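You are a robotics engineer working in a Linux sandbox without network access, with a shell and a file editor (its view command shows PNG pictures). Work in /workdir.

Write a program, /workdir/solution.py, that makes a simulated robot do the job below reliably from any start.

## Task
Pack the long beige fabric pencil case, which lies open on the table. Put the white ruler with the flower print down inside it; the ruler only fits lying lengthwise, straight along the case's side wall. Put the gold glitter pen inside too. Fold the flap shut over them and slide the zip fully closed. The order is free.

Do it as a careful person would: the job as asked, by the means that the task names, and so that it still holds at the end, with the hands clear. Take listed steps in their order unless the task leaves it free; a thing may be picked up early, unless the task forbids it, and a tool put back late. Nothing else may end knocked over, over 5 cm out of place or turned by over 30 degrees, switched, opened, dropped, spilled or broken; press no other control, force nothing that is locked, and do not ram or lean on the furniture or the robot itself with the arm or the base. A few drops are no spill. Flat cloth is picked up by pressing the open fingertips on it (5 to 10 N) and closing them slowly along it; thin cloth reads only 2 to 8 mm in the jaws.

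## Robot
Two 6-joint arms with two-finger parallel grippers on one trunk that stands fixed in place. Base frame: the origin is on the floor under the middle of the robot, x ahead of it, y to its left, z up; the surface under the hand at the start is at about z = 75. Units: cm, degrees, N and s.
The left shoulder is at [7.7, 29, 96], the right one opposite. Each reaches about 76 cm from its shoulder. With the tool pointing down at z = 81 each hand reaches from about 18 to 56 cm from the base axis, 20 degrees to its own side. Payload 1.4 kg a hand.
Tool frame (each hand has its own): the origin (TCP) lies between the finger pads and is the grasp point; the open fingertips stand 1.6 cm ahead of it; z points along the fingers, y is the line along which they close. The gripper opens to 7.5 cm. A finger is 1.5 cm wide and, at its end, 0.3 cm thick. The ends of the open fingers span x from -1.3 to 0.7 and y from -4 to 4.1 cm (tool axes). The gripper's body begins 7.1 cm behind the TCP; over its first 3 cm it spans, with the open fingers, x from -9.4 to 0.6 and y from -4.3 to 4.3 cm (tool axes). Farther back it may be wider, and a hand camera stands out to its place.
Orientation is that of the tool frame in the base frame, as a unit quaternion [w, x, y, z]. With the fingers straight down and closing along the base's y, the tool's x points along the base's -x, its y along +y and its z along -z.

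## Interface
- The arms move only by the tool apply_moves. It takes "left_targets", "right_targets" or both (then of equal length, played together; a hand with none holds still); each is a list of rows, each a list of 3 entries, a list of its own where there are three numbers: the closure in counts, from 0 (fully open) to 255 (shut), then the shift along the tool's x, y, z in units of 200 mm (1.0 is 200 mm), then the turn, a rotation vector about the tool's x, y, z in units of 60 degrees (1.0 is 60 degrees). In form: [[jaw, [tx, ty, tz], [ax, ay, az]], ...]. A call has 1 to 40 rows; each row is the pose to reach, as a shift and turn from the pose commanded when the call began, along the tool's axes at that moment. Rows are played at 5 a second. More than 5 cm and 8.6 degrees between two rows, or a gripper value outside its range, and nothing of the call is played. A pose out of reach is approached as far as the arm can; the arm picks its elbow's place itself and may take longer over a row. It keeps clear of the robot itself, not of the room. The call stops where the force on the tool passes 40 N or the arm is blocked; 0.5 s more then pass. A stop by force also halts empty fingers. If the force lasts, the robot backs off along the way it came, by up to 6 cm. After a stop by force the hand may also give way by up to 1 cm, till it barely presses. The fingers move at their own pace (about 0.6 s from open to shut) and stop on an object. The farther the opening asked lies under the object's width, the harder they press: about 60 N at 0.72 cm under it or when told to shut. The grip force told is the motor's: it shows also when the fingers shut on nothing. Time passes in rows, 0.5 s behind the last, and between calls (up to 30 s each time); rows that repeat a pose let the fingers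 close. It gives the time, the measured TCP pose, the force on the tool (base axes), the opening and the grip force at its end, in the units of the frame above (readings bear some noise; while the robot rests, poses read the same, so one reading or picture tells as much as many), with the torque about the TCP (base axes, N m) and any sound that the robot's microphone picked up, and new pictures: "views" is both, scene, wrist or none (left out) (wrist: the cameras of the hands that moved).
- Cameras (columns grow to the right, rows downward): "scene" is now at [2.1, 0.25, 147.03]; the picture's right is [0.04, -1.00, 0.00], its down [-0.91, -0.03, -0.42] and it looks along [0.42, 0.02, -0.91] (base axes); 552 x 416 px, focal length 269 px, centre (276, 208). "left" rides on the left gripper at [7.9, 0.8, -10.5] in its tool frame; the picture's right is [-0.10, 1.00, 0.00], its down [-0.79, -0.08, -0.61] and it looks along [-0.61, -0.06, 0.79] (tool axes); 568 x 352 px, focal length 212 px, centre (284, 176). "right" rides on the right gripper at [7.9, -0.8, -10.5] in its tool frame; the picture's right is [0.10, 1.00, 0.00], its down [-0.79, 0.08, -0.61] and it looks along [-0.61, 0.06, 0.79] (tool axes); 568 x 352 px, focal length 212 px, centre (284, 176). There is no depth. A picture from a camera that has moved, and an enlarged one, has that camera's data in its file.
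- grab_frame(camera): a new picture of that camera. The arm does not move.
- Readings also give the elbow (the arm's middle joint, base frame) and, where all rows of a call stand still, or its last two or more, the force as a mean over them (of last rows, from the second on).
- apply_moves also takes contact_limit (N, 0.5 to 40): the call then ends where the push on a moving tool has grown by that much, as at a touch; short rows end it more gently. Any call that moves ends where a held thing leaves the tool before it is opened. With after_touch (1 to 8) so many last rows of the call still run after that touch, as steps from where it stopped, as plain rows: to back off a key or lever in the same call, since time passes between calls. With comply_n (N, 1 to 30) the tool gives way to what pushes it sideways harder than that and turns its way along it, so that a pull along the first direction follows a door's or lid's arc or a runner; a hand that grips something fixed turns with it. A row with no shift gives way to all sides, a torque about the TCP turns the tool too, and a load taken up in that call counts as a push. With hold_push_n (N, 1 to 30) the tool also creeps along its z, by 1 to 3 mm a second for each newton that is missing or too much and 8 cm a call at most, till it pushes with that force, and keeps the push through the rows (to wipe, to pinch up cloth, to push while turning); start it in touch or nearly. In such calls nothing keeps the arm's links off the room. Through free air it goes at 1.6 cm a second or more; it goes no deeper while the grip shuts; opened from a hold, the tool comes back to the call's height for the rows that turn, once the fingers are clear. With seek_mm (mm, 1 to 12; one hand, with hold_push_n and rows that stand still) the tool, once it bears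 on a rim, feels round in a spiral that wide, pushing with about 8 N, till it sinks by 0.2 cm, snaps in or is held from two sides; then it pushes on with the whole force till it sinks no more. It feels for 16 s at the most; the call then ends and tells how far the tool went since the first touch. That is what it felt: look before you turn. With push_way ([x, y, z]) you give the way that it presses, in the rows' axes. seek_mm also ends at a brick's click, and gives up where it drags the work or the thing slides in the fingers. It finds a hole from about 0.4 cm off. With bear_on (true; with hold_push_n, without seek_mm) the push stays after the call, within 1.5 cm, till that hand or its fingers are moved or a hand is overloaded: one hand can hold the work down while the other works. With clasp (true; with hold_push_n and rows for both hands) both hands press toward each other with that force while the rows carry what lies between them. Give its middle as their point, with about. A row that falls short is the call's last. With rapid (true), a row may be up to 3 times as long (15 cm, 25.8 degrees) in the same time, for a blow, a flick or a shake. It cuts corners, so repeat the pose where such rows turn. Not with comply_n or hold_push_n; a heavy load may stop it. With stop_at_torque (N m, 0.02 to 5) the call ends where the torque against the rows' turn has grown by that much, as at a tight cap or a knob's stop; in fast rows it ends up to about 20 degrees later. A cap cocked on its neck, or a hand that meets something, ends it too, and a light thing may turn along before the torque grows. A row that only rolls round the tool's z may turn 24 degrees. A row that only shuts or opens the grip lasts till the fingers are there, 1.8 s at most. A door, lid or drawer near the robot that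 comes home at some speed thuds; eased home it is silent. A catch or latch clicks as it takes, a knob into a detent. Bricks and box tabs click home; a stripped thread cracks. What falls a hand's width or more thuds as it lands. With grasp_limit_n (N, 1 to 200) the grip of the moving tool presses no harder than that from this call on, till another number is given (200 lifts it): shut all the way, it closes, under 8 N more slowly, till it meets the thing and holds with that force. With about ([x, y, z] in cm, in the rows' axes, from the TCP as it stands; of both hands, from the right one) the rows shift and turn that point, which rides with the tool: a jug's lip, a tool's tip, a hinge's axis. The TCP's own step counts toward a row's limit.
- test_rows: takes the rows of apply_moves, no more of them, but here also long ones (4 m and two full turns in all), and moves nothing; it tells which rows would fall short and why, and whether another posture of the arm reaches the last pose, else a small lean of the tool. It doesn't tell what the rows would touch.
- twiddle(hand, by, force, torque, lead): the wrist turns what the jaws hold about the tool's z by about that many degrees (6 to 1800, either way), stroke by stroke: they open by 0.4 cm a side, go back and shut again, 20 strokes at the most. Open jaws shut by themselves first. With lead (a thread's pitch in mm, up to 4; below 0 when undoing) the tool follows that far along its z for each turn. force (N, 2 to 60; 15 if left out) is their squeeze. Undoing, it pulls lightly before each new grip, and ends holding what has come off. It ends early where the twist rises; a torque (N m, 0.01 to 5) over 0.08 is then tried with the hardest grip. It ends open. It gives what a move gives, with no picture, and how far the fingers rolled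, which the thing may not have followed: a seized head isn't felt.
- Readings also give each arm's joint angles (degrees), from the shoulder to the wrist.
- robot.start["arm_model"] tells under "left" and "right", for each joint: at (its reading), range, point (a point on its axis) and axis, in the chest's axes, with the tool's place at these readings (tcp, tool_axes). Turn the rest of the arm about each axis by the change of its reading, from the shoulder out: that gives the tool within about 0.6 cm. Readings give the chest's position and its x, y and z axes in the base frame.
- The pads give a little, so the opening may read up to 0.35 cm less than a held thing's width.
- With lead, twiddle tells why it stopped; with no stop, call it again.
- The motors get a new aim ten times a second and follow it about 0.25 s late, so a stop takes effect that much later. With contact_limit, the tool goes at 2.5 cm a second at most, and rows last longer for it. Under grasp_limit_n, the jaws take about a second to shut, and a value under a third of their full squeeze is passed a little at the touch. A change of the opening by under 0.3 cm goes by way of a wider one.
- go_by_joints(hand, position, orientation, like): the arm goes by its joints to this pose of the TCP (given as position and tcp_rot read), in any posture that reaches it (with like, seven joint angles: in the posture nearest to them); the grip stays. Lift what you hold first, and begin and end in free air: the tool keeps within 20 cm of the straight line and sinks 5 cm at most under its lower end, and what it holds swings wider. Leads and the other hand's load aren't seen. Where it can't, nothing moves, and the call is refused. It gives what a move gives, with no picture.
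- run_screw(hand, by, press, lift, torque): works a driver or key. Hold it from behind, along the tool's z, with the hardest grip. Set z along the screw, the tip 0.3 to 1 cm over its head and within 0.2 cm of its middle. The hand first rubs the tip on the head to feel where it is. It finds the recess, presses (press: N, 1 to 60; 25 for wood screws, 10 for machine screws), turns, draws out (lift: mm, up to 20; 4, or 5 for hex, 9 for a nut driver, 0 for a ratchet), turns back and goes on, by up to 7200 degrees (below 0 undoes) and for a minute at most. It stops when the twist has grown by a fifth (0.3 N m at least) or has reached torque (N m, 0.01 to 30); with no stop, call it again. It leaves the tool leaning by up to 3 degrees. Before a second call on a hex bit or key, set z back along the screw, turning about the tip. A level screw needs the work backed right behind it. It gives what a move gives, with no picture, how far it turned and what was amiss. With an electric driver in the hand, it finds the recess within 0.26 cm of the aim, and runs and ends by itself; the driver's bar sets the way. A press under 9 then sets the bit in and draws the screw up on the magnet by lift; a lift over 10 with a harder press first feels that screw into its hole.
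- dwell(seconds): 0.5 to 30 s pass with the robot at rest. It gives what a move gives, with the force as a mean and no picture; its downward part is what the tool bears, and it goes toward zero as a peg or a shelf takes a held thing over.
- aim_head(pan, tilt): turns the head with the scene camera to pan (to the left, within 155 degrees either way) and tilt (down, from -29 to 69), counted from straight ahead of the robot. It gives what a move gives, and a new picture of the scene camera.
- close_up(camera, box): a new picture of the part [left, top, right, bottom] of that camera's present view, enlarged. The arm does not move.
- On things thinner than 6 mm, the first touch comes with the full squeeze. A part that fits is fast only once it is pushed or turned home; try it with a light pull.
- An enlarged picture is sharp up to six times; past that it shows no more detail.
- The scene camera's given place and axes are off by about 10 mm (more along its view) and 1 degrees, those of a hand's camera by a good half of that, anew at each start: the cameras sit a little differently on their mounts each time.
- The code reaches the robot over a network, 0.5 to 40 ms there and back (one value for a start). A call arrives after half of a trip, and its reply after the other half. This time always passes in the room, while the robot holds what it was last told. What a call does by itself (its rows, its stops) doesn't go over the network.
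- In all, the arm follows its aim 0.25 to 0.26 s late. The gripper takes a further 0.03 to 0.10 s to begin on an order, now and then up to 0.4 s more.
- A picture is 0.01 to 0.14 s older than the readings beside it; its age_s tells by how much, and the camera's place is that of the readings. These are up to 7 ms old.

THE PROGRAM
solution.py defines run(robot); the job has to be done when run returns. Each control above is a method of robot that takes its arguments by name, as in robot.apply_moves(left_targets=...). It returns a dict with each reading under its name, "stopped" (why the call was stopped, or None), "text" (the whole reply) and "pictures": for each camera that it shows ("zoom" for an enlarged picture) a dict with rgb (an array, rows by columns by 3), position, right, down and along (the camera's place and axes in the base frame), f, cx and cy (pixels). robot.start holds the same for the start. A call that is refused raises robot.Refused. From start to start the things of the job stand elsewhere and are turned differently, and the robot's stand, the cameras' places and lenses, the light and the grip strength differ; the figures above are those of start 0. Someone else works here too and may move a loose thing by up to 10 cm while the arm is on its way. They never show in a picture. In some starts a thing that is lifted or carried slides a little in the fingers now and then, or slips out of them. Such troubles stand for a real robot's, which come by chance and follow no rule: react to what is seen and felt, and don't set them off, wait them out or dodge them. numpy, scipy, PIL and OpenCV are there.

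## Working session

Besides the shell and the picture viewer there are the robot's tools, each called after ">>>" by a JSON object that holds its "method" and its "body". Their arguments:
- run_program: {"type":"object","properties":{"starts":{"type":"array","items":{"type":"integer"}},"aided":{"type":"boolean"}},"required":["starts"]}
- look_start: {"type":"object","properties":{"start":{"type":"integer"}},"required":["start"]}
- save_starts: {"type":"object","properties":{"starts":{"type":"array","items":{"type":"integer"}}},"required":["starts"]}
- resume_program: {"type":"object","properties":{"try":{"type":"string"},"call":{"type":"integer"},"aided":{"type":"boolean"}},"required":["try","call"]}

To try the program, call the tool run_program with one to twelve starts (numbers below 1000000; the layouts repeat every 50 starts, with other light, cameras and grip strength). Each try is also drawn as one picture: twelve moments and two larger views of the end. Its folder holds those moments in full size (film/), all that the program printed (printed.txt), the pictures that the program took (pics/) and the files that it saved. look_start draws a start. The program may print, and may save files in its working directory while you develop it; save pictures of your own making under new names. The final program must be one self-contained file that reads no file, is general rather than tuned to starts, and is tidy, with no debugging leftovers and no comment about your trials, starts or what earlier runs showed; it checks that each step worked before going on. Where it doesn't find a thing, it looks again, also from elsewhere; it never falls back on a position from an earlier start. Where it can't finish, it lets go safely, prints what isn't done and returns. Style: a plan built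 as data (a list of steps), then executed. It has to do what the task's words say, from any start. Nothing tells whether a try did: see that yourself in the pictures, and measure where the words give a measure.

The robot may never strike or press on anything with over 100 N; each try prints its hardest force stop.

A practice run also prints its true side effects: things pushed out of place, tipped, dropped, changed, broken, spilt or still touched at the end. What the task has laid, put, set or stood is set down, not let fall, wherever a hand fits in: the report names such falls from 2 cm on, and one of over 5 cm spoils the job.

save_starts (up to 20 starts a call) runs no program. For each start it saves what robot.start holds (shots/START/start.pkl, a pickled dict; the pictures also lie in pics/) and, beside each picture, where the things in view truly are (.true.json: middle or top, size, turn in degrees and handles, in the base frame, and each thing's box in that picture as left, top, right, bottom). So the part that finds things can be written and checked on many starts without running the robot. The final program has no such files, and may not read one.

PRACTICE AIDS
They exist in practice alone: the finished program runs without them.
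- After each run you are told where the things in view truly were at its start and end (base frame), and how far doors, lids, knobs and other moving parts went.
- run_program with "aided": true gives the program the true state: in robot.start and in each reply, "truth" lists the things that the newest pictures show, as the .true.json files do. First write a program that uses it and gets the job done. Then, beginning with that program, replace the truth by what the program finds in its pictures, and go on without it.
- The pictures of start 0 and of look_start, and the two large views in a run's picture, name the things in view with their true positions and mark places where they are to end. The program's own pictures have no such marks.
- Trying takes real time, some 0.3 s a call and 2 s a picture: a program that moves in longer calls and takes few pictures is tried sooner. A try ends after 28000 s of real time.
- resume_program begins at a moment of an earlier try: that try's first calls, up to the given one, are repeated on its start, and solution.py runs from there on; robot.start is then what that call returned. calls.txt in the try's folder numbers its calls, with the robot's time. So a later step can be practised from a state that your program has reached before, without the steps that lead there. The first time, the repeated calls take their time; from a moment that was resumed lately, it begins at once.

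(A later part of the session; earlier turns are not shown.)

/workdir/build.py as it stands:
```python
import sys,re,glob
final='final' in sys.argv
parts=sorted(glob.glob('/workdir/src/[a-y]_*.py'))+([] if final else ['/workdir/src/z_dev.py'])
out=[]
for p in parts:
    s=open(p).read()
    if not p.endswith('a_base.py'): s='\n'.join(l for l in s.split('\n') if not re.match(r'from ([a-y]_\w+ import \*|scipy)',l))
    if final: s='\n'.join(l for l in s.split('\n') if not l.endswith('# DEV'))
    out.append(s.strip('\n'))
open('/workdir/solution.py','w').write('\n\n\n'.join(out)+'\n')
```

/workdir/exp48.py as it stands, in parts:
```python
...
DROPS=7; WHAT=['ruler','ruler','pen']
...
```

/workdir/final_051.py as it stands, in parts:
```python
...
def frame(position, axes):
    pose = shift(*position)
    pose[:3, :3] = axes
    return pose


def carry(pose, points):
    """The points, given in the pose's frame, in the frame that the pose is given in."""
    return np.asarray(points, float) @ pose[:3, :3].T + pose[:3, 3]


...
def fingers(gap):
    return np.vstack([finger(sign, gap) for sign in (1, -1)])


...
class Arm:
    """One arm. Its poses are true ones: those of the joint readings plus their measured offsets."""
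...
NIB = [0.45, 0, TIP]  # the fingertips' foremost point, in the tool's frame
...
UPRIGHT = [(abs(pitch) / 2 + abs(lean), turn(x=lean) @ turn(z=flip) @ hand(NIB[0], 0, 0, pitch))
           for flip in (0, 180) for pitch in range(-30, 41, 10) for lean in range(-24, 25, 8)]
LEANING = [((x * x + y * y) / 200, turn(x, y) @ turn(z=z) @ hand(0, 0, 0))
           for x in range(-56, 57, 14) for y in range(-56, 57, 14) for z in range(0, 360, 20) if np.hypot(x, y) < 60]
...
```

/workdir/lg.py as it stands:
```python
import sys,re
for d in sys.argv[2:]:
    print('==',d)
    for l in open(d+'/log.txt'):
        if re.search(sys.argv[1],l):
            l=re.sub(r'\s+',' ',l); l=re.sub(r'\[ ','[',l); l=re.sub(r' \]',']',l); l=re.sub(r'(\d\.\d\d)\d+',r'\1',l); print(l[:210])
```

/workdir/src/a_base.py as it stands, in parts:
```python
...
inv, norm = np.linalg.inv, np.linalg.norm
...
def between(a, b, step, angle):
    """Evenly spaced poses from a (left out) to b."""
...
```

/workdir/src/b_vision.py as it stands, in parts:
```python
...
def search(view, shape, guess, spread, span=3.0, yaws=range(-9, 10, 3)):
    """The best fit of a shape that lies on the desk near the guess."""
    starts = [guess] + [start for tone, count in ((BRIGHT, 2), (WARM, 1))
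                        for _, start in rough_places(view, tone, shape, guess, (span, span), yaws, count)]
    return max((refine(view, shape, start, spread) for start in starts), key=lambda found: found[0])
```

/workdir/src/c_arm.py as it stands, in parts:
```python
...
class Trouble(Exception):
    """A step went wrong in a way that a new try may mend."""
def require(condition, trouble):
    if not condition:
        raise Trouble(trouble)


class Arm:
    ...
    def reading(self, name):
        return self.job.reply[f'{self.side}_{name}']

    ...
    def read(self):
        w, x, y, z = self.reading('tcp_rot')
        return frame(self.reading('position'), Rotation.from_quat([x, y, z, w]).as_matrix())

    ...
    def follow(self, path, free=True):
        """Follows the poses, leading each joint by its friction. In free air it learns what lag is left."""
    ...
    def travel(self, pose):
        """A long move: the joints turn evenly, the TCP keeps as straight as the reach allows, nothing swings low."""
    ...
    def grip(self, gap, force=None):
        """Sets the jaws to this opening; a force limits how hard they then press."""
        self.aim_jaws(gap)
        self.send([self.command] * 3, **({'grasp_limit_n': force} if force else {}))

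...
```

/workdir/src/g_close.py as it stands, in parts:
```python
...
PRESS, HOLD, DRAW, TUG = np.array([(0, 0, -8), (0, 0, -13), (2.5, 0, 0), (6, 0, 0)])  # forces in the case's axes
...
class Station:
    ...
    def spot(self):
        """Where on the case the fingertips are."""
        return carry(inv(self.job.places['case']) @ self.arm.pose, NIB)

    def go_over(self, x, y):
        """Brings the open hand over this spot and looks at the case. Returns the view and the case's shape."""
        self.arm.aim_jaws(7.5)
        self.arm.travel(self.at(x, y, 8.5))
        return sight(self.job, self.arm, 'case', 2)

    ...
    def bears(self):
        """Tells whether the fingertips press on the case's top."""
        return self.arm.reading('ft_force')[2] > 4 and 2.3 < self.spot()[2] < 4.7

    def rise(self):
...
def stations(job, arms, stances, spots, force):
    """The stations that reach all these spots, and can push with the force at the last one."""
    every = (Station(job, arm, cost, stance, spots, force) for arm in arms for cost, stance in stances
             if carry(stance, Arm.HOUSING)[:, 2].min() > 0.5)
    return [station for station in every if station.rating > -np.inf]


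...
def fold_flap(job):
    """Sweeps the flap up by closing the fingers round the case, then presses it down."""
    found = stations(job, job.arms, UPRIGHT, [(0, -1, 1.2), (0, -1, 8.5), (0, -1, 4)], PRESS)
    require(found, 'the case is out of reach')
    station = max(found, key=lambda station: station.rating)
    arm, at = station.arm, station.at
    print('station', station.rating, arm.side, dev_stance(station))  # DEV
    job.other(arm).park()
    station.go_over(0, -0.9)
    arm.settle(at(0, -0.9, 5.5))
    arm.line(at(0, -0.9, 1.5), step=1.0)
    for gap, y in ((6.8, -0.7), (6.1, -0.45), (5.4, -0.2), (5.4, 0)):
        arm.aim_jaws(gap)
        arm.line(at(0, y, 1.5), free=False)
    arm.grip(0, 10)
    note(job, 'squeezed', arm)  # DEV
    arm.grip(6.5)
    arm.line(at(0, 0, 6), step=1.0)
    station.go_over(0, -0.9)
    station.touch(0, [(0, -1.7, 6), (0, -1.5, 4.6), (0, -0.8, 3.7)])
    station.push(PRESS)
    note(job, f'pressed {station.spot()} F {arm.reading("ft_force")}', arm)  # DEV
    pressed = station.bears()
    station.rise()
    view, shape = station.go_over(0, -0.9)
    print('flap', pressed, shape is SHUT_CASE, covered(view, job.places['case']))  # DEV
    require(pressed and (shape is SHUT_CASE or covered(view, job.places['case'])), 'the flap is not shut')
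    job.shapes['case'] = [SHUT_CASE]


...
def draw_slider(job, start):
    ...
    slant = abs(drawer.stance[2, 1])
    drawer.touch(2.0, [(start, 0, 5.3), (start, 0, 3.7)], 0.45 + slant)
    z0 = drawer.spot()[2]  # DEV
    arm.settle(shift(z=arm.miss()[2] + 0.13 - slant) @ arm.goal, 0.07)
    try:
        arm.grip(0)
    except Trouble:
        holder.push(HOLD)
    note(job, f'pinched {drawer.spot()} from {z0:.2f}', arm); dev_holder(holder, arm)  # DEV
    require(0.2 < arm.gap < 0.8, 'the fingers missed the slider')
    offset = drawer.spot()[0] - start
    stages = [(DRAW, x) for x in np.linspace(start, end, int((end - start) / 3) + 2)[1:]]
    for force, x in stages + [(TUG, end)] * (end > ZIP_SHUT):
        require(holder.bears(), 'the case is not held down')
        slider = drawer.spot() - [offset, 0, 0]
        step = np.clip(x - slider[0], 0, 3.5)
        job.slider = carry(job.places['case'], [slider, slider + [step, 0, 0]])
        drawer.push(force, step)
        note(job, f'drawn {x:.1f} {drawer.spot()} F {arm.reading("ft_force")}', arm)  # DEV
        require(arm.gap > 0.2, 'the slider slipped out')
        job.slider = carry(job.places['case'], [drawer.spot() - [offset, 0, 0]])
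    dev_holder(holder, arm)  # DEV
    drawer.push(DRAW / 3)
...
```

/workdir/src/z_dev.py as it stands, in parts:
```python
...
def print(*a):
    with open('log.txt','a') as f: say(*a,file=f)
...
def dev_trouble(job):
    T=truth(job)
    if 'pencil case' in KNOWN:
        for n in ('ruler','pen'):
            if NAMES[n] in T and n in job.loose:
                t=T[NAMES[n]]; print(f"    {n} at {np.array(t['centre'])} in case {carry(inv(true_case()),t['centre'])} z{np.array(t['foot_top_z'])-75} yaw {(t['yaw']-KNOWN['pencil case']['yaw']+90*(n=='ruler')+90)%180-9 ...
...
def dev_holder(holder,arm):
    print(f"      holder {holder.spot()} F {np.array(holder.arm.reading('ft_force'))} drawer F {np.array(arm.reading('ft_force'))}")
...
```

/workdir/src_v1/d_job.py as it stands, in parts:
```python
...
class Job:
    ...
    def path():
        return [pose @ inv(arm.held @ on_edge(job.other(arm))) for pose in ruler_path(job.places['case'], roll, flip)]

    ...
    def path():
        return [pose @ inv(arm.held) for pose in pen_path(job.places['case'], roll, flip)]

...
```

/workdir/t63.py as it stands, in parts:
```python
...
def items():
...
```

View /workdir/runs/052_start1326/film.png

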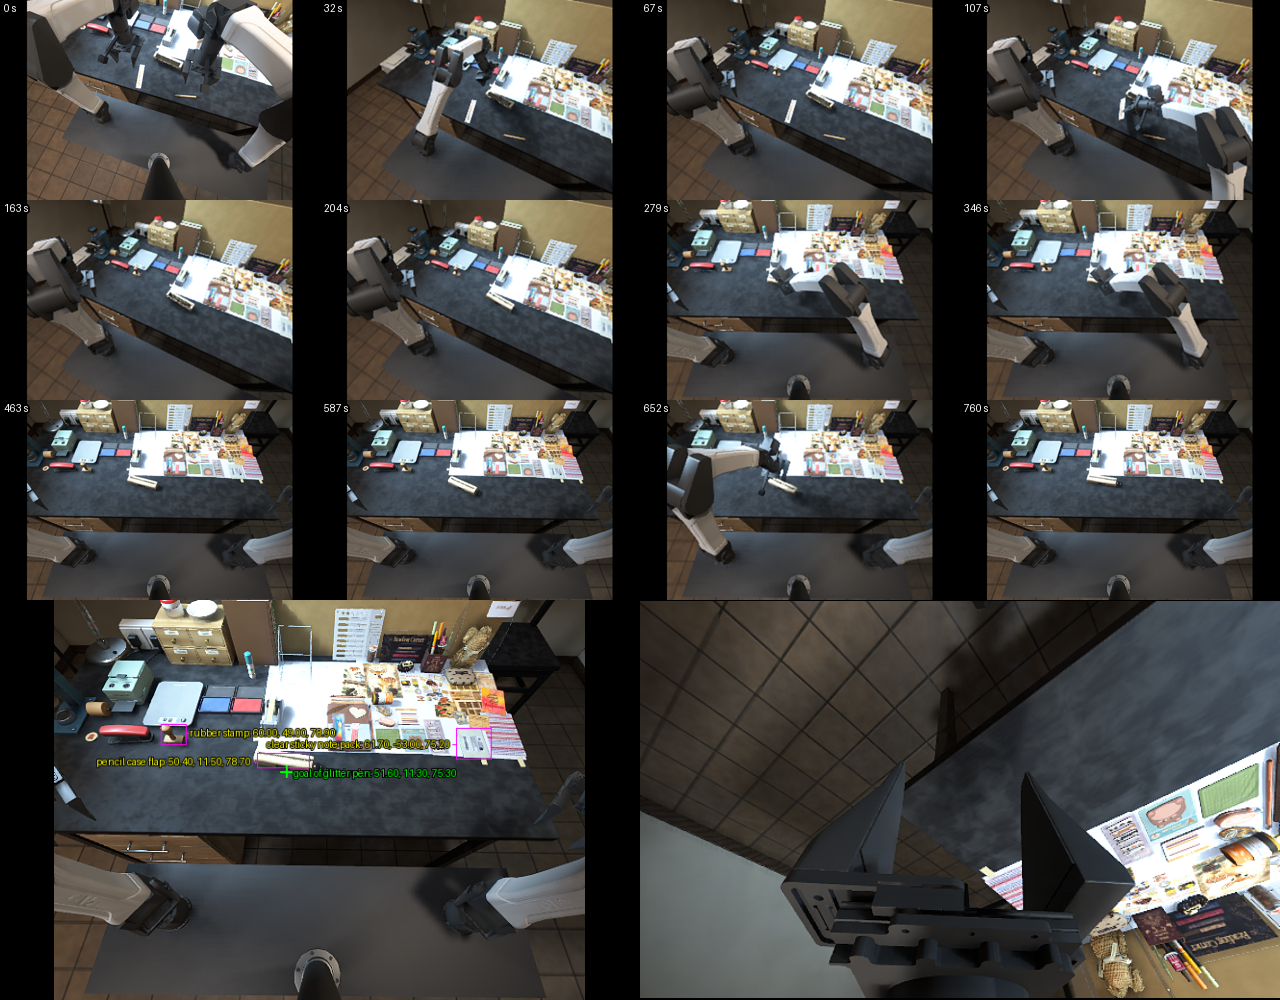

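View /workdir/runs/052_start1360/film.png

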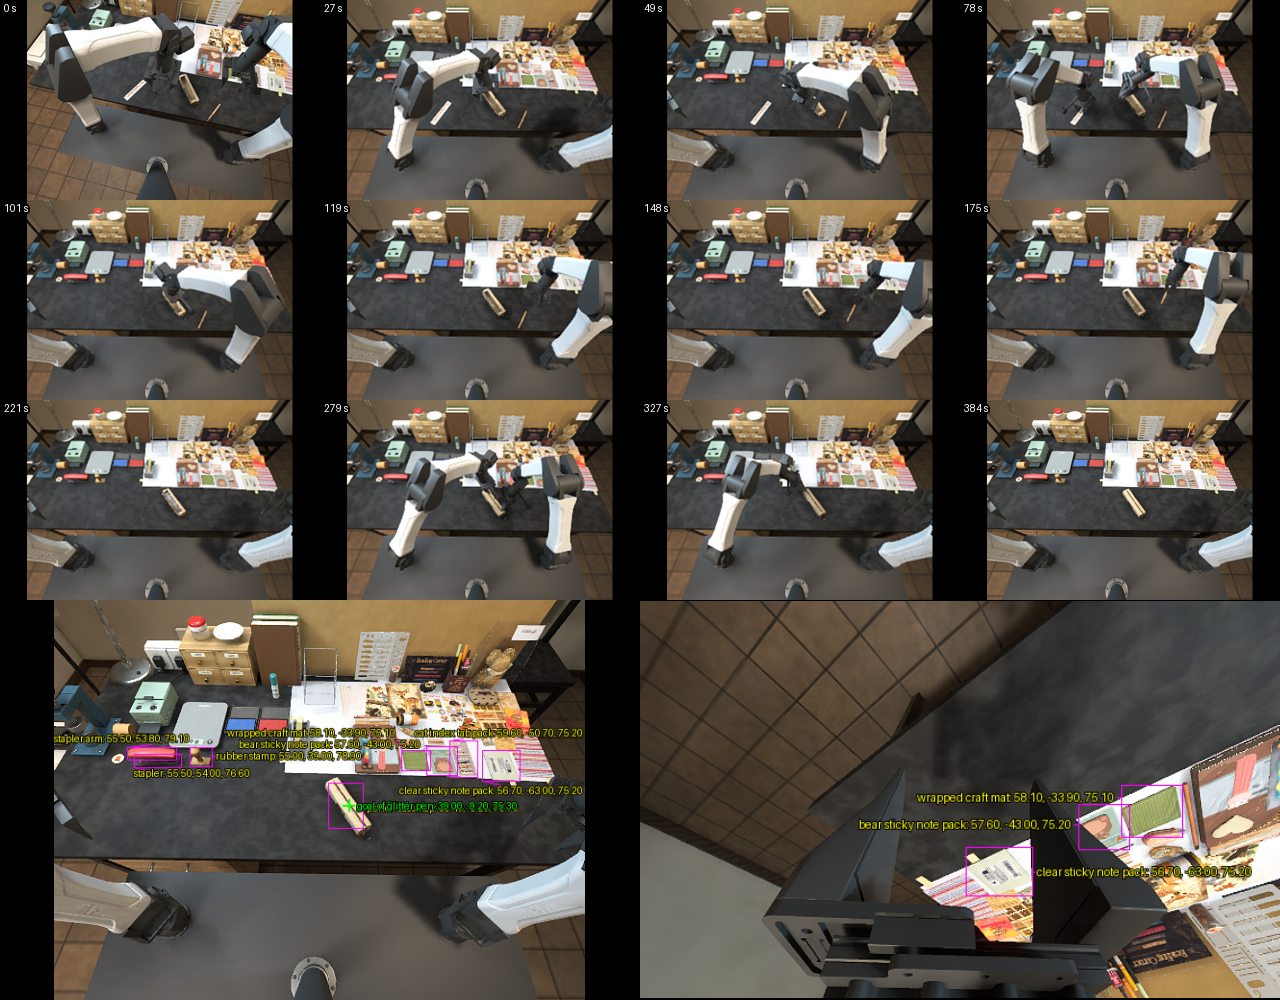

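```bash
cd /workdir && diff -rq src src_051; python - <<'E'
p='/workdir/src/g_close.py'; s=open(p).read()
s=s.replace("""        require(holder.bears(), 'the case is not held down')
""","""        dev_holder(holder, arm)  # DEV
        require(holder.bears(), 'the case is not held down')
""")
open(p,'w').write(s)
E
python build.py; cat > inside.py <<'E'
import sys,glob,json,cv2,numpy as np,os
# contact sheet of all hand pictures of a try
d=sys.argv[1]; fs=sorted(f for f in glob.glob(d+'/pics/*.png') if ('left' in f or 'right' in f) and not '/000_' in f)
print([os.path.basename(f)[:-4] for f in fs][10:])
E
for d in runs/052_*; do echo $d; python inside.py $d; done
```

```text
runs/052_start1302
['042_left', '044_left', '055_left', '067_left', '070_right', '083_left', '088_left', '100_left', '113_left', '126_left', '137_left', '139_left', '143_left', '151_right', '173_left', '178_right', '188_left', '210_left', '214_right']
runs/052_start1308
['040_left', '046_left', '059_left', '072_left', '076_right', '088_right', '092_right', '102_right', '114_right', '129_right', '139_right', '142_right', '145_right', '155_left', '176_left', '181_right', '184_right', '189_left', '197_right', '221_left']
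runs/052_start1314
['042_left', '045_left', '056_left', '066_left', '069_right', '082_left', '088_left', '098_left', '111_left', '125_left', '136_left', '138_left', '143_right', '152_left', '177_left', '181_left', '188_right', '209_left']
runs/052_start1320
['043_left', '048_left', '070_right', '075_right', '085_right', '094_right', '098_left', '109_left', '115_left', '126_left', '139_left', '153_left', '165_left', '168_left', '173_right', '184_left', '207_left', '211_right', '220_left', '246_left']
runs/052_start1326
['066_left', '069_left', '080_left', '093_left', '097_right', '108_left', '111_left', '122_left', '135_left', '150_left', '161_left', '163_left', '168_right', '177_left', '208_left', '213_right', '220_left', '251_left', '256_right', '265_left', '299_left', '303_right', '313_left', '340_left', '344_right', '354_left', '378_left', '382_right', '391_left', '420_left', '424_right', '430_left', '454_left', '457_left', '466_right', '487_left', '491_right', '494_right', '499_left', '510_left']
runs/052_start1332
['042_left', '044_left', '054_left', '064_left', '068_right', '081_right', '086_right', '108_right', '111_right', '124_right', '137_left', '150_left', '163_left', '166_left', '169_left', '178_right', '201_left', '205_right', '209_right', '217_left', '245_left']
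runs/052_start1338
['044_left', '049_left', '059_left', '068_left', '072_right', '085_left', '089_left', '098_left', '111_left', '125_left', '138_left', '141_left', '145_right', '150_left', '159_right', '182_left', '186_right', '189_right', '201_left', '223_left']
runs/052_start1344
['042_left', '047_left', '060_left', '071_left', '075_right', '087_left', '089_left', '100_left', '115_left', '131_left', '144_left', '146_left', '151_right', '159_left', '185_left', '188_left', '196_right', '221_left']
runs/052_start1353
['043_left', '047_left', '056_left', '067_left', '071_right', '083_right', '089_right', '100_right', '113_right', '129_right', '139_right', '141_right', '145_right', '155_left', '179_right', '184_left', '193_right', '217_right']
runs/052_start1360
['041_left', '045_left', '057_left', '068_left', '072_right', '085_right', '087_right', '101_right', '105_right', '127_right', '129_right', '151_right', '156_right', '169_right', '180_right', '195_right', '206_right', '208_right', '212_right', '220_left', '244_right', '248_left', '259_right', '284_right']
runs/052_start1372
['042_left', '044_left', '055_left', '067_left', '071_right', '082_right', '084_right', '095_right', '107_right', '119_right', '130_right', '133_right', '138_left', '148_right', '168_left', '172_right', '180_left', '207_left']
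runs/052_start1385
['042_left', '048_left', '059_left', '071_left', '075_right', '087_right', '090_right', '100_right', '113_right', '126_right', '138_right', '141_right', '144_right', '152_left', '181_right', '185_right', '195_left', '222_right', '227_left', '235_right', '260_right', '264_left']
```

>>> {"method": "run_program", "body": {"starts": [1326,1385], "aided": true}}

```text
start 1326: the program ran to its end; ended at 351 s after 294 calls; force stops 0; side effects: none; picture: runs/053_start1326/film.png
truly, at the start (base frame, cm): floral ruler middle [37.0, 25.2, 75.1], turned 102.0 degrees; pencil case top [51.8, 12.0, 75.3], turned -99.0 degrees; glitter pen middle [32.7, -5.1, 75.6], turned -76.0 degrees; pencil case flap middle [48.7, 12.5, 78.9], turned to 110.0 degrees (shut 0.0, open 110.0); key ring middle [49.7, 1.1, 76.9], turned to -0.2 degrees (shut -5.0, open 110.0); pencil case middle [51.8, 12.0, 77.0], turned -99.0 degrees; rubber stamp middle [60.0, 49.0, 78.9], turned -90.0 degrees; zebra bookmark middle [63.3, -12.2, 76.5], turned -90.0 degrees; bird bookmark middle [65.2, -6.6, 76.5], turned -90.0 degrees
truly, at the end (base frame, cm): pencil case top [51.4, 11.4, 75.3], turned -98.0 degrees; pencil case flap middle [50.2, 11.5, 78.7], turned to -0.0 degrees (shut 0.0, open 110.0); pencil case zip middle [50.3, 3.0, 79.5], slid to 0.0 (shut 0.0, open 16.0); rubber stamp middle [60.0, 49.0, 78.9], turned -90.0 degrees
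truly, parts that move: pencil case flap turns from 0 (shut) to 110 (open) degrees: 110 at the start, -0 to 110 on the way, -0 at the end; key ring turns from -5 (shut) to 110 (open) degrees: -0.2 at the start, -4.1 to -0.2 on the way, -4.1 at the end; pencil case zip slides from 0 (shut) to 160 (open) mm: 160 at the start, -0 to 160 on the way, 0 at the end; letter scale tare button slides from 0 (shut) to 2 (open) mm: -0 at the start, -0 to -0 on the way, -0 at the end; pen button slides from 0 (shut) to 4 (open) mm: -0 at the start, -0 to -0 on the way, -0 at the end
[131] pack_pen: the pen is not where it was

start 1385: the program ran to its end; ended at 344 s after 265 calls; force stops 0; side effects: none; picture: runs/053_start1385/film.png
truly, at the start (base frame, cm): floral ruler middle [37.8, 23.9, 75.1], turned 152.0 degrees; pencil case top [42.0, -7.0, 75.3], turned -160.0 degrees; glitter pen middle [45.4, -20.9, 75.6], turned 178.0 degrees; pencil case flap middle [40.9, -4.0, 78.9], turned to 110.0 degrees (shut 0.0, open 110.0); key ring middle [31.4, -10.4, 76.9], turned to -0.2 degrees (shut -5.0, open 110.0); pencil case middle [42.0, -7.0, 77.0], turned -160.0 degrees; zebra bookmark middle [63.3, -17.2, 76.5], turned -90.0 degrees; bird bookmark middle [65.2, -11.6, 76.5], turned -90.0 degrees; wrapped craft mat middle [63.1, -28.9, 75.1], turned -91.0 degrees; wrapped notebook middle [67.4, -15.1, 75.8], turned -90.0 degrees; tape dispenser middle [71.0, 11.5, 78.6], turned -4.0 degrees
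truly, at the end (base frame, cm): pencil case top [41.4, -6.9, 75.3], turned -160.0 degrees; pencil case flap middle [41.0, -5.7, 78.7], turned to -0.0 degrees (shut 0.0, open 110.0); pencil case zip middle [33.5, -9.7, 79.5], slid to 0.0 (shut 0.0, open 16.0)
truly, parts that move: pencil case flap turns from 0 (shut) to 110 (open) degrees: 110 at the start, -0 to 110 on the way, -0 at the end; key ring turns from -5 (shut) to 110 (open) degrees: -0.2 at the start, -3.7 to -0.2 on the way, -3.7 at the end; stapler arm turns from 0 (shut) to 9 (open) degrees: -0 at the start, -0 to -0 on the way, -0 at the end; pencil case zip slides from 0 (shut) to 160 (open) mm: 160 at the start, -0 to 160 on the way, 0 at the end; pen button slides from 0 (shut) to 4 (open) mm: -0 at the start, -0 to -0 on the way, -0 at the end
[121] pack_pen: the pen is not where it was
```

```bash
cd /workdir && python lg.py 'stretch|held|pinched|holder|drawn|zipped|slider|pen at|sight pen' runs/053_start1326; cat > solution.py <<'E'
def run(robot):
    for k,v in robot.start.items():
        if k not in ('pictures','text','arm_model','truth'): print(k,v)
    r=robot.dwell(seconds=0.5)
    print(r['left_ft_force'],r['right_ft_force'])
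    for c in ('left','right','scene'):
        r=robot.grab_frame(camera=c)
        for t in r.get('truth') or []:
            if 'pencil case' in t['name']: print(c,t)
E
```

```text
== runs/053_start1326
 >> stopped in row 1 (left hand): the held thing left the tool; the commanded pose is now the measured one [] 
 sight pen l q 0.95 change [0.11 0.1 -0.06] [0. 0.23 -0.31] err [0.31 0.69 0.11] 
 sight pen l q 0.60 change [1.56 -0.4 -0.02] [0. 0. 0.] err [4.56 0.91 0.12] 
 pen at [33.8 -10.8 75.6] in case [24.29 -14.06 0.6] z[0. 1.2] yaw 22 tilt 0 
 sight pen l q 0.95 change [-0.14 0.35 -0.08] [0. 0.21 -0.1] err [0.26 0.54 0.13] 
 sight pen l q 1.00 change [0.18 -0.01 -0.01] [-0. 0. -0.12] err [0.08 0.55 0.14] 
 slider -7.20 true -7.45 sign 0.21 20.08 
stretch -7.2 0.5 hold 7.6 room 2.3 left 19 [lean 0 -0 cam -0] holder 9 [lean 17 -43 cam 34] 
 [240s] held [7.54 0.17 4.45] F [0.2, 0.6, 13.5] r gap 0.00 miss [0. 0. 0.] | case [-0.08 1.68 -0.24] 1 t0 flap -0.0 zip 16.0 
 [257s] pinched [-7.19 -0.08 3.94] from 4.14 l gap 0.46 miss [-0.09 0.01 -0.33] | case [-0.56 0.64 -0.13] 2 t0 flap -0.0 zip 16.0 
 holder [7.12 -0.8 4.55] F [-0.2 0.1 14.3] drawer F [-0.1 0.9 -0.8] 
 holder [7.12 -0.8 4.55] F [-0.2 0.1 14.3] drawer F [-0.1 0.9 -0.8] 
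 [259s] drawn -4.6 [-3.88 -0.05 3.99] F [3.1, 0.5, -0.5] l gap 0.46 miss [0. 0. 0.] | case [-0.56 0.64 -0.13] 2 t0 flap -0.0 zip 12.92 
 holder [7.14 -0.8 4.55] F [0. -0.6 13.8] drawer F [3.1 0.5 -0.5] 
 [261s] drawn -2.1 [-1.34 0.05 3.99] F [-9.8, 4.3, -0.9] l gap 0.46 miss [0. 0. 0.] | case [-0.56 0.64 -0.13] 2 t0 flap -0.0 zip 10.42 
 holder [7.15 -0.8 4.55] F [-0.6 0.3 13.5] drawer F [-9.8 4.3 -0.9] 
 [263s] drawn 0.5 [1.18 0.14 4.] F [-1.8, 2.4, 0.4] l gap 0.46 miss [0. 0. 0.] | case [-0.56 0.64 -0.13] 2 t0 flap -0.0 zip 7.92 
 holder [7.15 -0.8 4.55] F [-0.5 0.5 13.7] drawer F [-1.8 2.4 0.4] 
 [280s] zipped l gap 7.47 miss [-0.11 -0.13 -0.14] flap -0.0 zip 7.92 
 slider 0.75 true 0.63 sign 0.09 6.96 
stretch 0.7 9.0 hold -7.6 room 3.1 right -8 [lean 40 -0 cam -0] holder 19 [lean 0 -14 cam -59] 
 [298s] held [-7.52 -0.47 3.72] F [2.0, -0.7, 14.5] l gap 0.00 miss [0. 0. 0.] | case [-0. 0.64 0.19] 1 t0 flap -0.0 zip 7.92 
 [314s] pinched [0.59 -0.04 4.43] from 4.25 r gap 0.45 miss [-0.03 0.06 0.06] | case [-0.06 1.32 -0.41] 1 t0 flap -0.0 zip 7.91 
 holder [-7.56 0.21 3.13] F [1.5 0.5 13.5] drawer F [-7.3 -4.9 1.] 
 holder [-7.56 0.21 3.13] F [1.5 0.5 13.5] drawer F [-7.3 -4.9 1.] 
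 [316s] drawn 3.5 [2.38 0.21 4.46] F [5.9, 8.2, 0.2] r gap 0.44 miss [0. 0. 0.] | case [-0.06 1.32 -0.41] 1 t0 flap -0.0 zip 6.52 
 holder [-7.52 0.21 3.13] F [1.6 0. 12.9] drawer F [5.9 8.2 0.2] 
 [319s] drawn 6.2 [5.46 0.24 4.37] F [7.0, 6.9, 0.4] r gap 0.45 miss [0. 0. 0.] | case [0.04 1.34 -0.41] 1 t0 flap -0.0 zip 3.51 
 holder [-7.49 0.22 3.11] F [2. 0. 14.2] drawer F [7. 6.9 0.4] 
 [321s] drawn 9.0 [8.73 0.25 4.28] F [5.2, 4.6, 0.6] r gap 0.45 miss [0. 0. 0.] | case [0.04 1.34 -0.41] 1 t0 flap -0.0 zip 0.3 
 holder [-7.48 0.22 3.11] F [1.1 0.8 15.3] drawer F [5.2 4.6 0.6] 
 [323s] drawn 9.0 [9.24 0.31 4.09] F [-3.5, 2.0, 3.0] r gap 0.44 miss [0. 0. 0.] | case [0.04 1.34 -0.41] 1 t0 flap -0.0 zip -0.0 
 holder [-7.46 0.23 3.11] F [1. -1. 14.] drawer F [-3.5 2. 3.] 
 [336s] zipped r gap 7.48 miss [0.04 -0.32 -0.4] flap -0.0 zip 0.0 
 slider 8.60 true 8.55 sign 0.04 4.25 
```

>>> {"method": "resume_program", "body": {"try": "052_start1326", "call": 165, "aided": true}}

```text
start 1326: the program ran to its end; ended at 242 s after 4 calls; force stops 0; side effects: pencil case flap is still touched; pencil case zip is still touched; picture: runs/054_start1326/film.png
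truly, at the start (base frame, cm): floral ruler middle [37.0, 25.2, 75.1], turned 102.0 degrees; pencil case top [51.8, 12.0, 75.3], turned -99.0 degrees; glitter pen middle [32.7, -5.1, 75.6], turned -76.0 degrees; pencil case flap middle [48.7, 12.5, 78.9], turned to 110.0 degrees (shut 0.0, open 110.0); key ring middle [49.7, 1.1, 76.9], turned to -0.2 degrees (shut -5.0, open 110.0); pencil case middle [51.8, 12.0, 77.0], turned -99.0 degrees; rubber stamp middle [60.0, 49.0, 78.9], turned -90.0 degrees; zebra bookmark middle [63.3, -12.2, 76.5], turned -90.0 degrees; bird bookmark middle [65.2, -6.6, 76.5], turned -90.0 degrees
truly, at the end (base frame, cm): pencil case top [51.1, 11.3, 75.3], turned -100.0 degrees; pencil case flap middle [49.9, 11.6, 78.7], turned to -0.0 degrees (shut 0.0, open 110.0); pencil case zip middle [52.4, 18.8, 79.4], slid to 16.0 (shut 0.0, open 16.0); key ring middle [48.8, 0.6, 76.8], turned to -2.7 degrees (shut -5.0, open 110.0); pencil case middle [51.1, 11.3, 77.0], turned -100.0 degrees; tape dispenser middle [71.0, 16.5, 78.6], turned -4.0 degrees; bird bookmark middle [65.2, -6.6, 76.5], turned -90.0 degrees; zebra bookmark middle [63.3, -12.2, 76.5], turned -90.0 degrees; wrapped notebook middle [67.4, -10.1, 75.8], turned -90.0 degrees; ink pad middle [80.0, 26.6, 75.8], turned -90.0 degrees; metal feather bookmark middle [74.6, -7.4, 76.6], turned -90.0 degrees; heart corner bookmark middle [73.1, -13.6, 76.6], turned -90.0 degrees; pencil middle [69.2, -18.4, 75.4], turned -180.0 degrees; rubber stamp middle [60.0, 49.0, 78.9], turned -90.0 degrees; wrapped craft mat middle [63.1, -23.9, 75.1], turned -91.0 degrees; highlighter cap middle [79.2, -5.6, 75.6], turned -90.0 degrees
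truly, parts that move: pencil case flap turns from 0 (shut) to 110 (open) degrees: 110 at the start, -0 to 110 on the way, -0 at the end; key ring turns from -5 (shut) to 110 (open) degrees: -0.2 at the start, -2.7 to -0.2 on the way, -2.7 at the end; pencil case zip slides from 0 (shut) to 160 (open) mm: 160 at the start, 160 to 160 on the way, 160 at the end
0, 58.0, 90.7, 88.6]
left_elbow [28.86, 26.16, 112.22]
right_position [47.59, 5.34, 80.79]
right_tcp_rot [-0.275, 0.778, -0.48, 0.298]
right_ft_force [-0.3, 0.3, 13.6]
right_mean force [-0.73, -0.63, 14.0]
right_ft_torque [0.02, -0.06, 0.02]
right_finger_gap 0.0
right_finger_force 32.5
right_joint angles [53.0, 50.1, 0.0, 93.4, -2.9, 119.8, -74.5]
right_elbow [19.3, -11.92, 112.85]
left joints allow a turn about the tool's z of [210.0, -20.0]
chest position [-0.03, -0.0, 96.02]
chest axes [[1.0, 0.0, 0.0002], [0.0, 1.0, 0.0], [-0.0002, 0.0, 1.0]]
head pan, tilt [25.0, 55.0]
[1.1, -0.3, 1.1] [-1.1, -0.3, 14.6]
left {'name': 'pencil case', 'top': [51.1, 11.3, 75.3], 'size': [17.0, 3.8], 'yaw': -100.0}
left {'name': 'pencil case flap', 'centre': [49.9, 11.6, 78.7], 'handles': [[50.7, 11.4, 79.1]], 'moves': 'turns', 'axis': [-0.17, -0.99, 0.0], 'pivot': [48.8, 11.7, 78.1], 'now': -0.0, 'shut_open': [0.0, 110.0]}
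left {'name': 'pencil case zip', 'centre': [52.4, 18.8, 79.4], 'handles': [[52.3, 18.4, 79.6]], 'moves': 'slides', 'axis': [0.17, 0.99, 0.0], 'now': 16.0, 'shut_open': [0.0, 16.0]}
left {'name': 'pencil case', 'centre': [51.1, 11.3, 77.0], 'size': [18.4, 4.7, 4.0], 'yaw': -100.0, 'tilt': 0, 'foot_top_z': [75.0, 79.0]}
right {'name': 'pencil case', 'top': [51.1, 11.3, 75.3], 'size': [17.0, 3.8], 'yaw': -100.0}
right {'name': 'pencil case flap', 'centre': [49.9, 11.6, 78.7], 'handles': [[50.7, 11.4, 79.1]], 'moves': 'turns', 'axis': [-0.17, -0.99, 0.0], 'pivot': [48.8, 11.7, 78.1], 'now': -0.0, 'shut_open': [0.0, 110.0]}
right {'name': 'pencil case zip', 'centre': [52.4, 18.8, 79.4], 'handles': [[52.3, 18.4, 79.6]], 'moves': 'slides', 'axis': [0.17, 0.99, 0.0], 'now': 16.0, 'shut_open': [0.0, 16.0]}
right {'name': 'pencil case', 'centre': [51.1, 11.3, 77.0], 'size': [18.4, 4.7, 4.0], 'yaw': -100.0, 'tilt': 0, 'foot_top_z': [75.0, 79.0]}
scene {'name': 'pencil case', 'top': [51.1, 11.3, 75.3], 'size': [17.0, 3.8], 'yaw': -100.0}
scene {'name': 'pencil case flap', 'centre': [49.9, 11.6, 78.7], 'handles': [[50.7, 11.4, 79.1]], 'moves': 'turns', 'axis': [-0.17, -0.99, 0.0], 'pivot': [48.8, 11.7, 78.1], 'now': -0.0, 'shut_open': [0.0, 110.0]}
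scene {'name': 'pencil case zip', 'centre': [52.4, 18.8, 79.4], 'handles': [[52.3, 18.4, 79.6]], 'moves': 'slides', 'axis': [0.17, 0.99, 0.0], 'now': 16.0, 'shut_open': [0.0, 16.0]}
scene {'name': 'pencil case', 'centre': [51.1, 11.3, 77.0], 'size': [18.4, 4.7, 4.0], 'yaw': -100.0, 'tilt': 0, 'foot_top_z': [75.0, 79.0]}
```

```bash
cd /workdir && cp final_051.py solution.py && python - <<'E'
import cv2,numpy as np
L={1302:'113_left',1308:'114_right',1314:'111_left',1320:'139_left',1326:'135_left',1332:'137_left',1338:'111_left',1344:'115_left',1353:'113_right',1360:'180_right',1372:'107_right',1385:'113_right'}
ims=[]
for s,n in L.items():
    i=cv2.imread(f'runs/052_start{s}/pics/{n}.png')[:300,170:400]; i=cv2.resize(i,None,fx=1.15,fy=1.15); i=np.uint8(255*(i/255.)**.7)
    cv2.putText(i,str(s),(3,15),0,.55,(0,255,0),2); ims.append(i)
cv2.imwrite('m.png',np.vstack([np.hstack(ims[:6]),np.hstack(ims[6:])]))
from solution import *
P=frame([47.59,5.34,80.79],Rotation.from_quat([0.778,-0.48,0.298,-0.275]).as_matrix())
print('nib',carry(P,NIB)[2]-75,'lowest',carry(P,fingers(0))[:,2].min()-75)
for S in (LEANING,UPRIGHT):
    d=[carry(s,NIB)[2]-carry(s,fingers(0))[:,2].min() for c,s in S if carry(s,Arm.HOUSING)[:,2].min()>.5]; print(np.percentile(d,[0,50,90,100]))
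E
```

```text
nib 4.805962796204042 lowest 4.621057240531826
[0.10046302 0.17110965 0.22125544 0.33584931]
[0.09566211 0.15308663 0.28068693 0.30725009]
```

View /workdir/m.png

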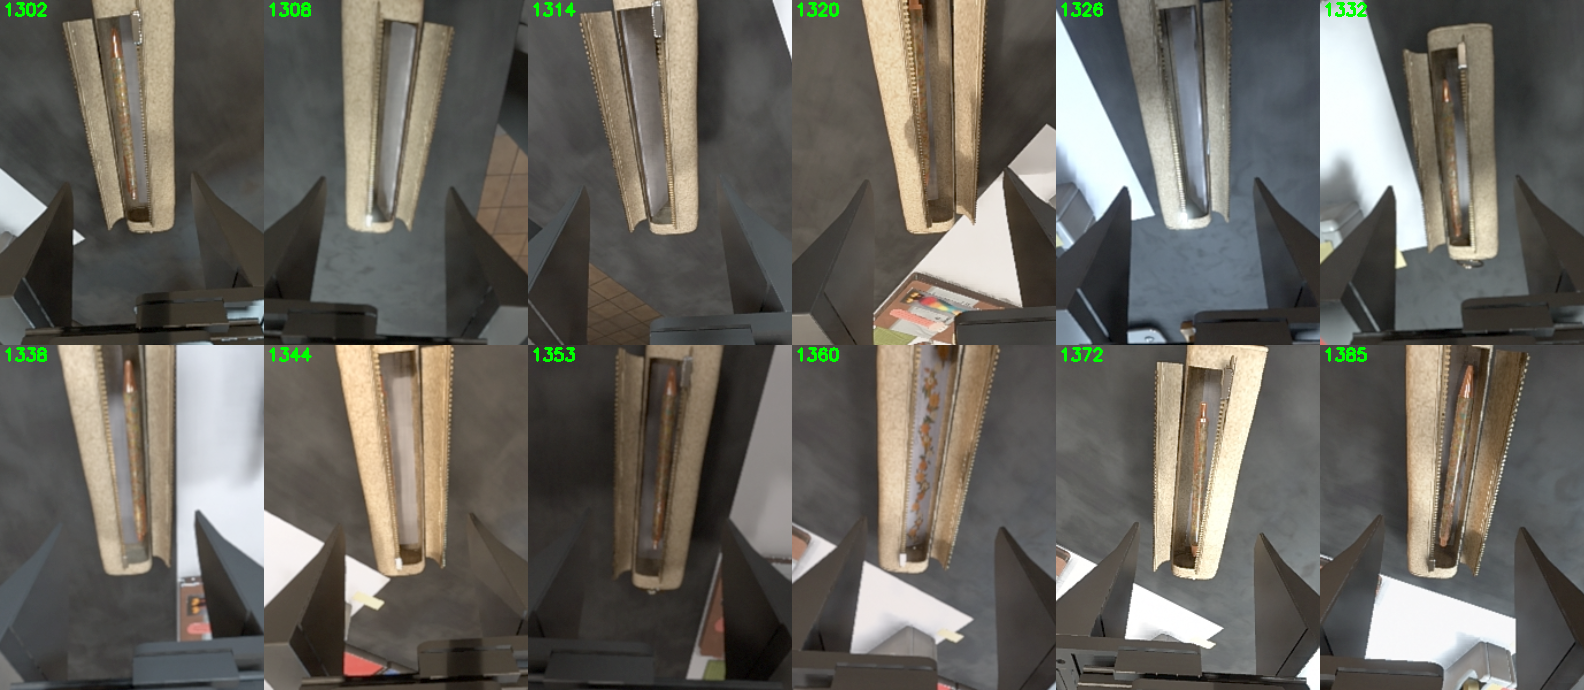

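```bash
cd /workdir && python - <<'E'
import glob,re,numpy as np
for tag in ('pressed','held','holder'):
    z=[];F=[]
    for f in sorted(glob.glob('runs/0[3-5]*/log.txt')):
        if int(f[5:8])<36: continue
        for l in open(f):
            m=re.search(tag+r' \[([^\]]*)\] F \[([^\]]*)\]',l)
            if m: z.append((float(m[1].split()[2]),float(m[2].replace(',',' ').split()[2]),f[5:-8]))
    z.sort(); print(tag,len(z),np.percentile([a[0] for a in z],[0,2,10,50,90,98,100]).round(2),np.percentile([a[1] for a in z],[0,2,10,50]).round(1),z[:3],z[-4:])
E
grep -h "Trying\|^\[" runs/04[0-9]_*/printed.txt runs/05[0-2]_*/printed.txt | sed 's/^\[[0-9]*\] //; s/row [0-9]*//' | cut -c1-110 | sort | uniq -c | sort -rn | head -40
```

```text
pressed 61 [2.92 3.02 3.26 3.45 3.74 3.86 3.9 ] [ 5.9  6.7  8.1 10.1] [(2.92, 5.9, '043_start530'), (2.98, 7.7, '040_start355'), (3.17, 9.6, '043_start670')] [(3.77, 10.7, '043_start591'), (3.8, 10.3, '041_start443'), (3.87, 9.8, '040_start382'), (3.9, 9.6, '036_start246')]
held 153 [2.7  2.8  3.16 3.45 3.81 4.05 4.48] [10.2 10.9 12.5 14.9] [(2.7, 15.3, '036_start246'), (2.72, 15.1, '036_start246'), (2.74, 15.0, '036_start246')] [(4.05, 14.7, '040_start395'), (4.32, 16.0, '040_start386'), (4.45, 13.5, '053_start1326'), (4.48, 15.1, '037_start264')]
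holder 300 [2.47 2.79 3.12 3.5  3.83 4.27 4.55] [ 9.6 10.5 12.4 14.4] [(2.47, 15.9, '042_start541'), (2.69, 15.3, '036_start246'), (2.7, 13.3, '036_start246')] [(4.55, 13.7, '053_start1326'), (4.55, 13.8, '053_start1326'), (4.55, 14.3, '053_start1326'), (4.55, 14.3, '053_start1326')]
     23 Trying to put the ruler into the case: the ruler is not where it was
     22 fetch: the ruler is not seen on the desk
     20 fetch: the ruler is out of reach
      9 pack_pen: the pen is not where it was
      9 close_zip: the fingers missed the slider
      7 pack_ruler: the left arm stopped short: stopped in  (left hand): the held thing left the tool; the commande
      6 fetch: the right arm stopped short: stopped in  (right hand): the held thing left the tool; the comman
      6 fetch: the pen is not seen on the desk
      6 close_zip: the right arm stopped short: stopped in  (right hand): the arm was blocked (hand on something o
      6 Trying to close the zip: the case is not held down
      5 fetch: the left arm stopped short: stopped in  (left hand): the held thing left the tool; the command
      5 drop_first: the ruler is not seen on the desk
      5 drop_first: dropped on purpose
      4 fetch: the left arm stopped short: stopped in  (left hand): the held thing left the tool; the commande
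      4 close_zip: the right arm stopped short: stopped in  (right hand): the held thing left the tool; the comman
      4 Trying to put the pen into the case: the pen is not where it was
      3 pack_pen: the pen slipped out
      3 fetch: the ruler is not where it was
      3 fetch: the pen is not where it was
      3 fetch: the pen has moved
      3 drop_first: the left arm stopped short: stopped in  (left hand): the held thing left the tool; the command
      2 pack_ruler: the ruler does not go in
      2 pack_ruler: the case is not where it was
      2 fetch: the fingers missed the ruler
      2 Trying to put the ruler into the case: the right arm stopped short: stopped in  (right hand): the held thing l
      2 Trying to close the zip: the fingers missed the slider
      1 pack_ruler: the ruler is not seen in the hand
      1 pack_ruler: the left arm stopped short: stopped in  (left hand): the held thing left the tool; the command
      1 pack_pen: the pen has moved
      1 pack_pen: the left arm stopped short: stopped in  (left hand): the force on the tool passed its limit at 
      1 fold_flap: the left arm stopped short: stopped in  (left hand): the held thing left the tool; the commande
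      1 fetch: the ruler has moved
      1 fetch: the right arm stopped short: stopped in  (right hand): the held thing left the tool; the comma
      1 drop_first: the right arm stopped short: stopped in  (right hand): the held thing left the tool; the comman
      1 drop_first: the right arm stopped short: stopped in  (right hand): the held thing left the tool; the comma
      1 drop_first: the left arm stopped short: stopped in  (left hand): the held thing left the tool; the commande
      1 drop_first: the fingers missed the ruler
      1 close_zip: the right arm stopped short: stopped in  (right hand): the arm was blocked; the commanded pose 
      1 Trying to put the ruler into the case: the ruler does not go in
      1 Trying to put the pen into the case: the right arm stopped short: stopped in  (right hand): the held thing lef
```

```bash
cd /workdir && python - <<'E'
p='/workdir/src/g_close.py'; s=open(p).read()
a='''        """Tells whether the fingertips press on the case's top."""
        return self.arm.reading('ft_force')[2] > 4 and 2.3 < self.spot()[2] < 4.7
'''
b='''        """Tells whether the fingertips press on the case, and not on the desk beside it."""
        return self.arm.reading('ft_force')[2] > 4 and self.spot()[2] > 1.8
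'''
assert a in s; s=s.replace(a,b)
a="    pressed = station.bears()\n"; assert a in s
s=s.replace(a,"    pressed = station.bears() and station.spot()[2] < 4.7\n")
open(p,'w').write(s)
E
cat > exp_path.py <<'E'


real_put_in = put_in
STATE = {'left': DROPS, 'rng': None}


def put_in(job, arm, path, gaps, lean):
    if arm.load != WHAT or not STATE['left']:
        return real_put_in(job, arm, path, gaps, lean)
    rng = STATE['rng'] = STATE['rng'] or np.random.default_rng(int(abs(job.places['case'][1, 3]) * 1000))
    STATE['left'] -= 1
    way = []
    arm.follow = lambda p, free=True: way.extend(p)
    arm.travel(path()[0]); del arm.follow
    way = [p for a, b in zip(way, way[1:] + [path()[1]]) for p in between(a, b, 1.0, 2)]
    def off(p): return abs(carry(inv(job.places['case']) @ p @ arm.held, [[-6, 0, 0], [0, 0, 0], [6, 0, 0]])[:, :2])
    near = [k for k, p in enumerate(way) if (off(p) < [10, 5]).all(1).any()]
    k = near[int(len(near) * rng.uniform(0, 0.5 if STATE['left'] else 1))]
    arm.follow(way[k % 3:k + 1:3])
    print('DROP', k, 'of', len(way), 'near from', near[0]); name = arm.load
    with contextlib.suppress(Trouble): arm.grip(arm.gap + 2)
    job.reply = job.robot.dwell(seconds=1.5)
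    raise Trouble('dropped on purpose')


real_survey = survey
def survey(job):
    try: real_survey(job)
    finally:
        loose = job.loose; job.loose = [WHAT]; dev_trouble(job); job.loose = loose


def peek(job):
    found = stations(job, job.arms, UPRIGHT, [(0, -1, 1.2), (0, -1, 8.5), (0, -1, 4)], PRESS)
    max(found, key=lambda station: station.rating).go_over(0, -0.9)
    print('DROP end'); job.loose = [WHAT]; dev_trouble(job)


PLAN = PLAN[:2] + [(t, s, 7) for t, s, _ in PLAN[2:3 + (WHAT == 'pen')]] + [('peek', peek, 1), PLAN[-1]]
E
cat > mkpath.sh <<'E'
cd /workdir; python build.py; echo "DROPS=$1; WHAT='$2'" >> solution.py; cat exp_path.py >> solution.py; python -c "import solution"
E
sh mkpath.sh 2 pen
```

```text
(no output)
```

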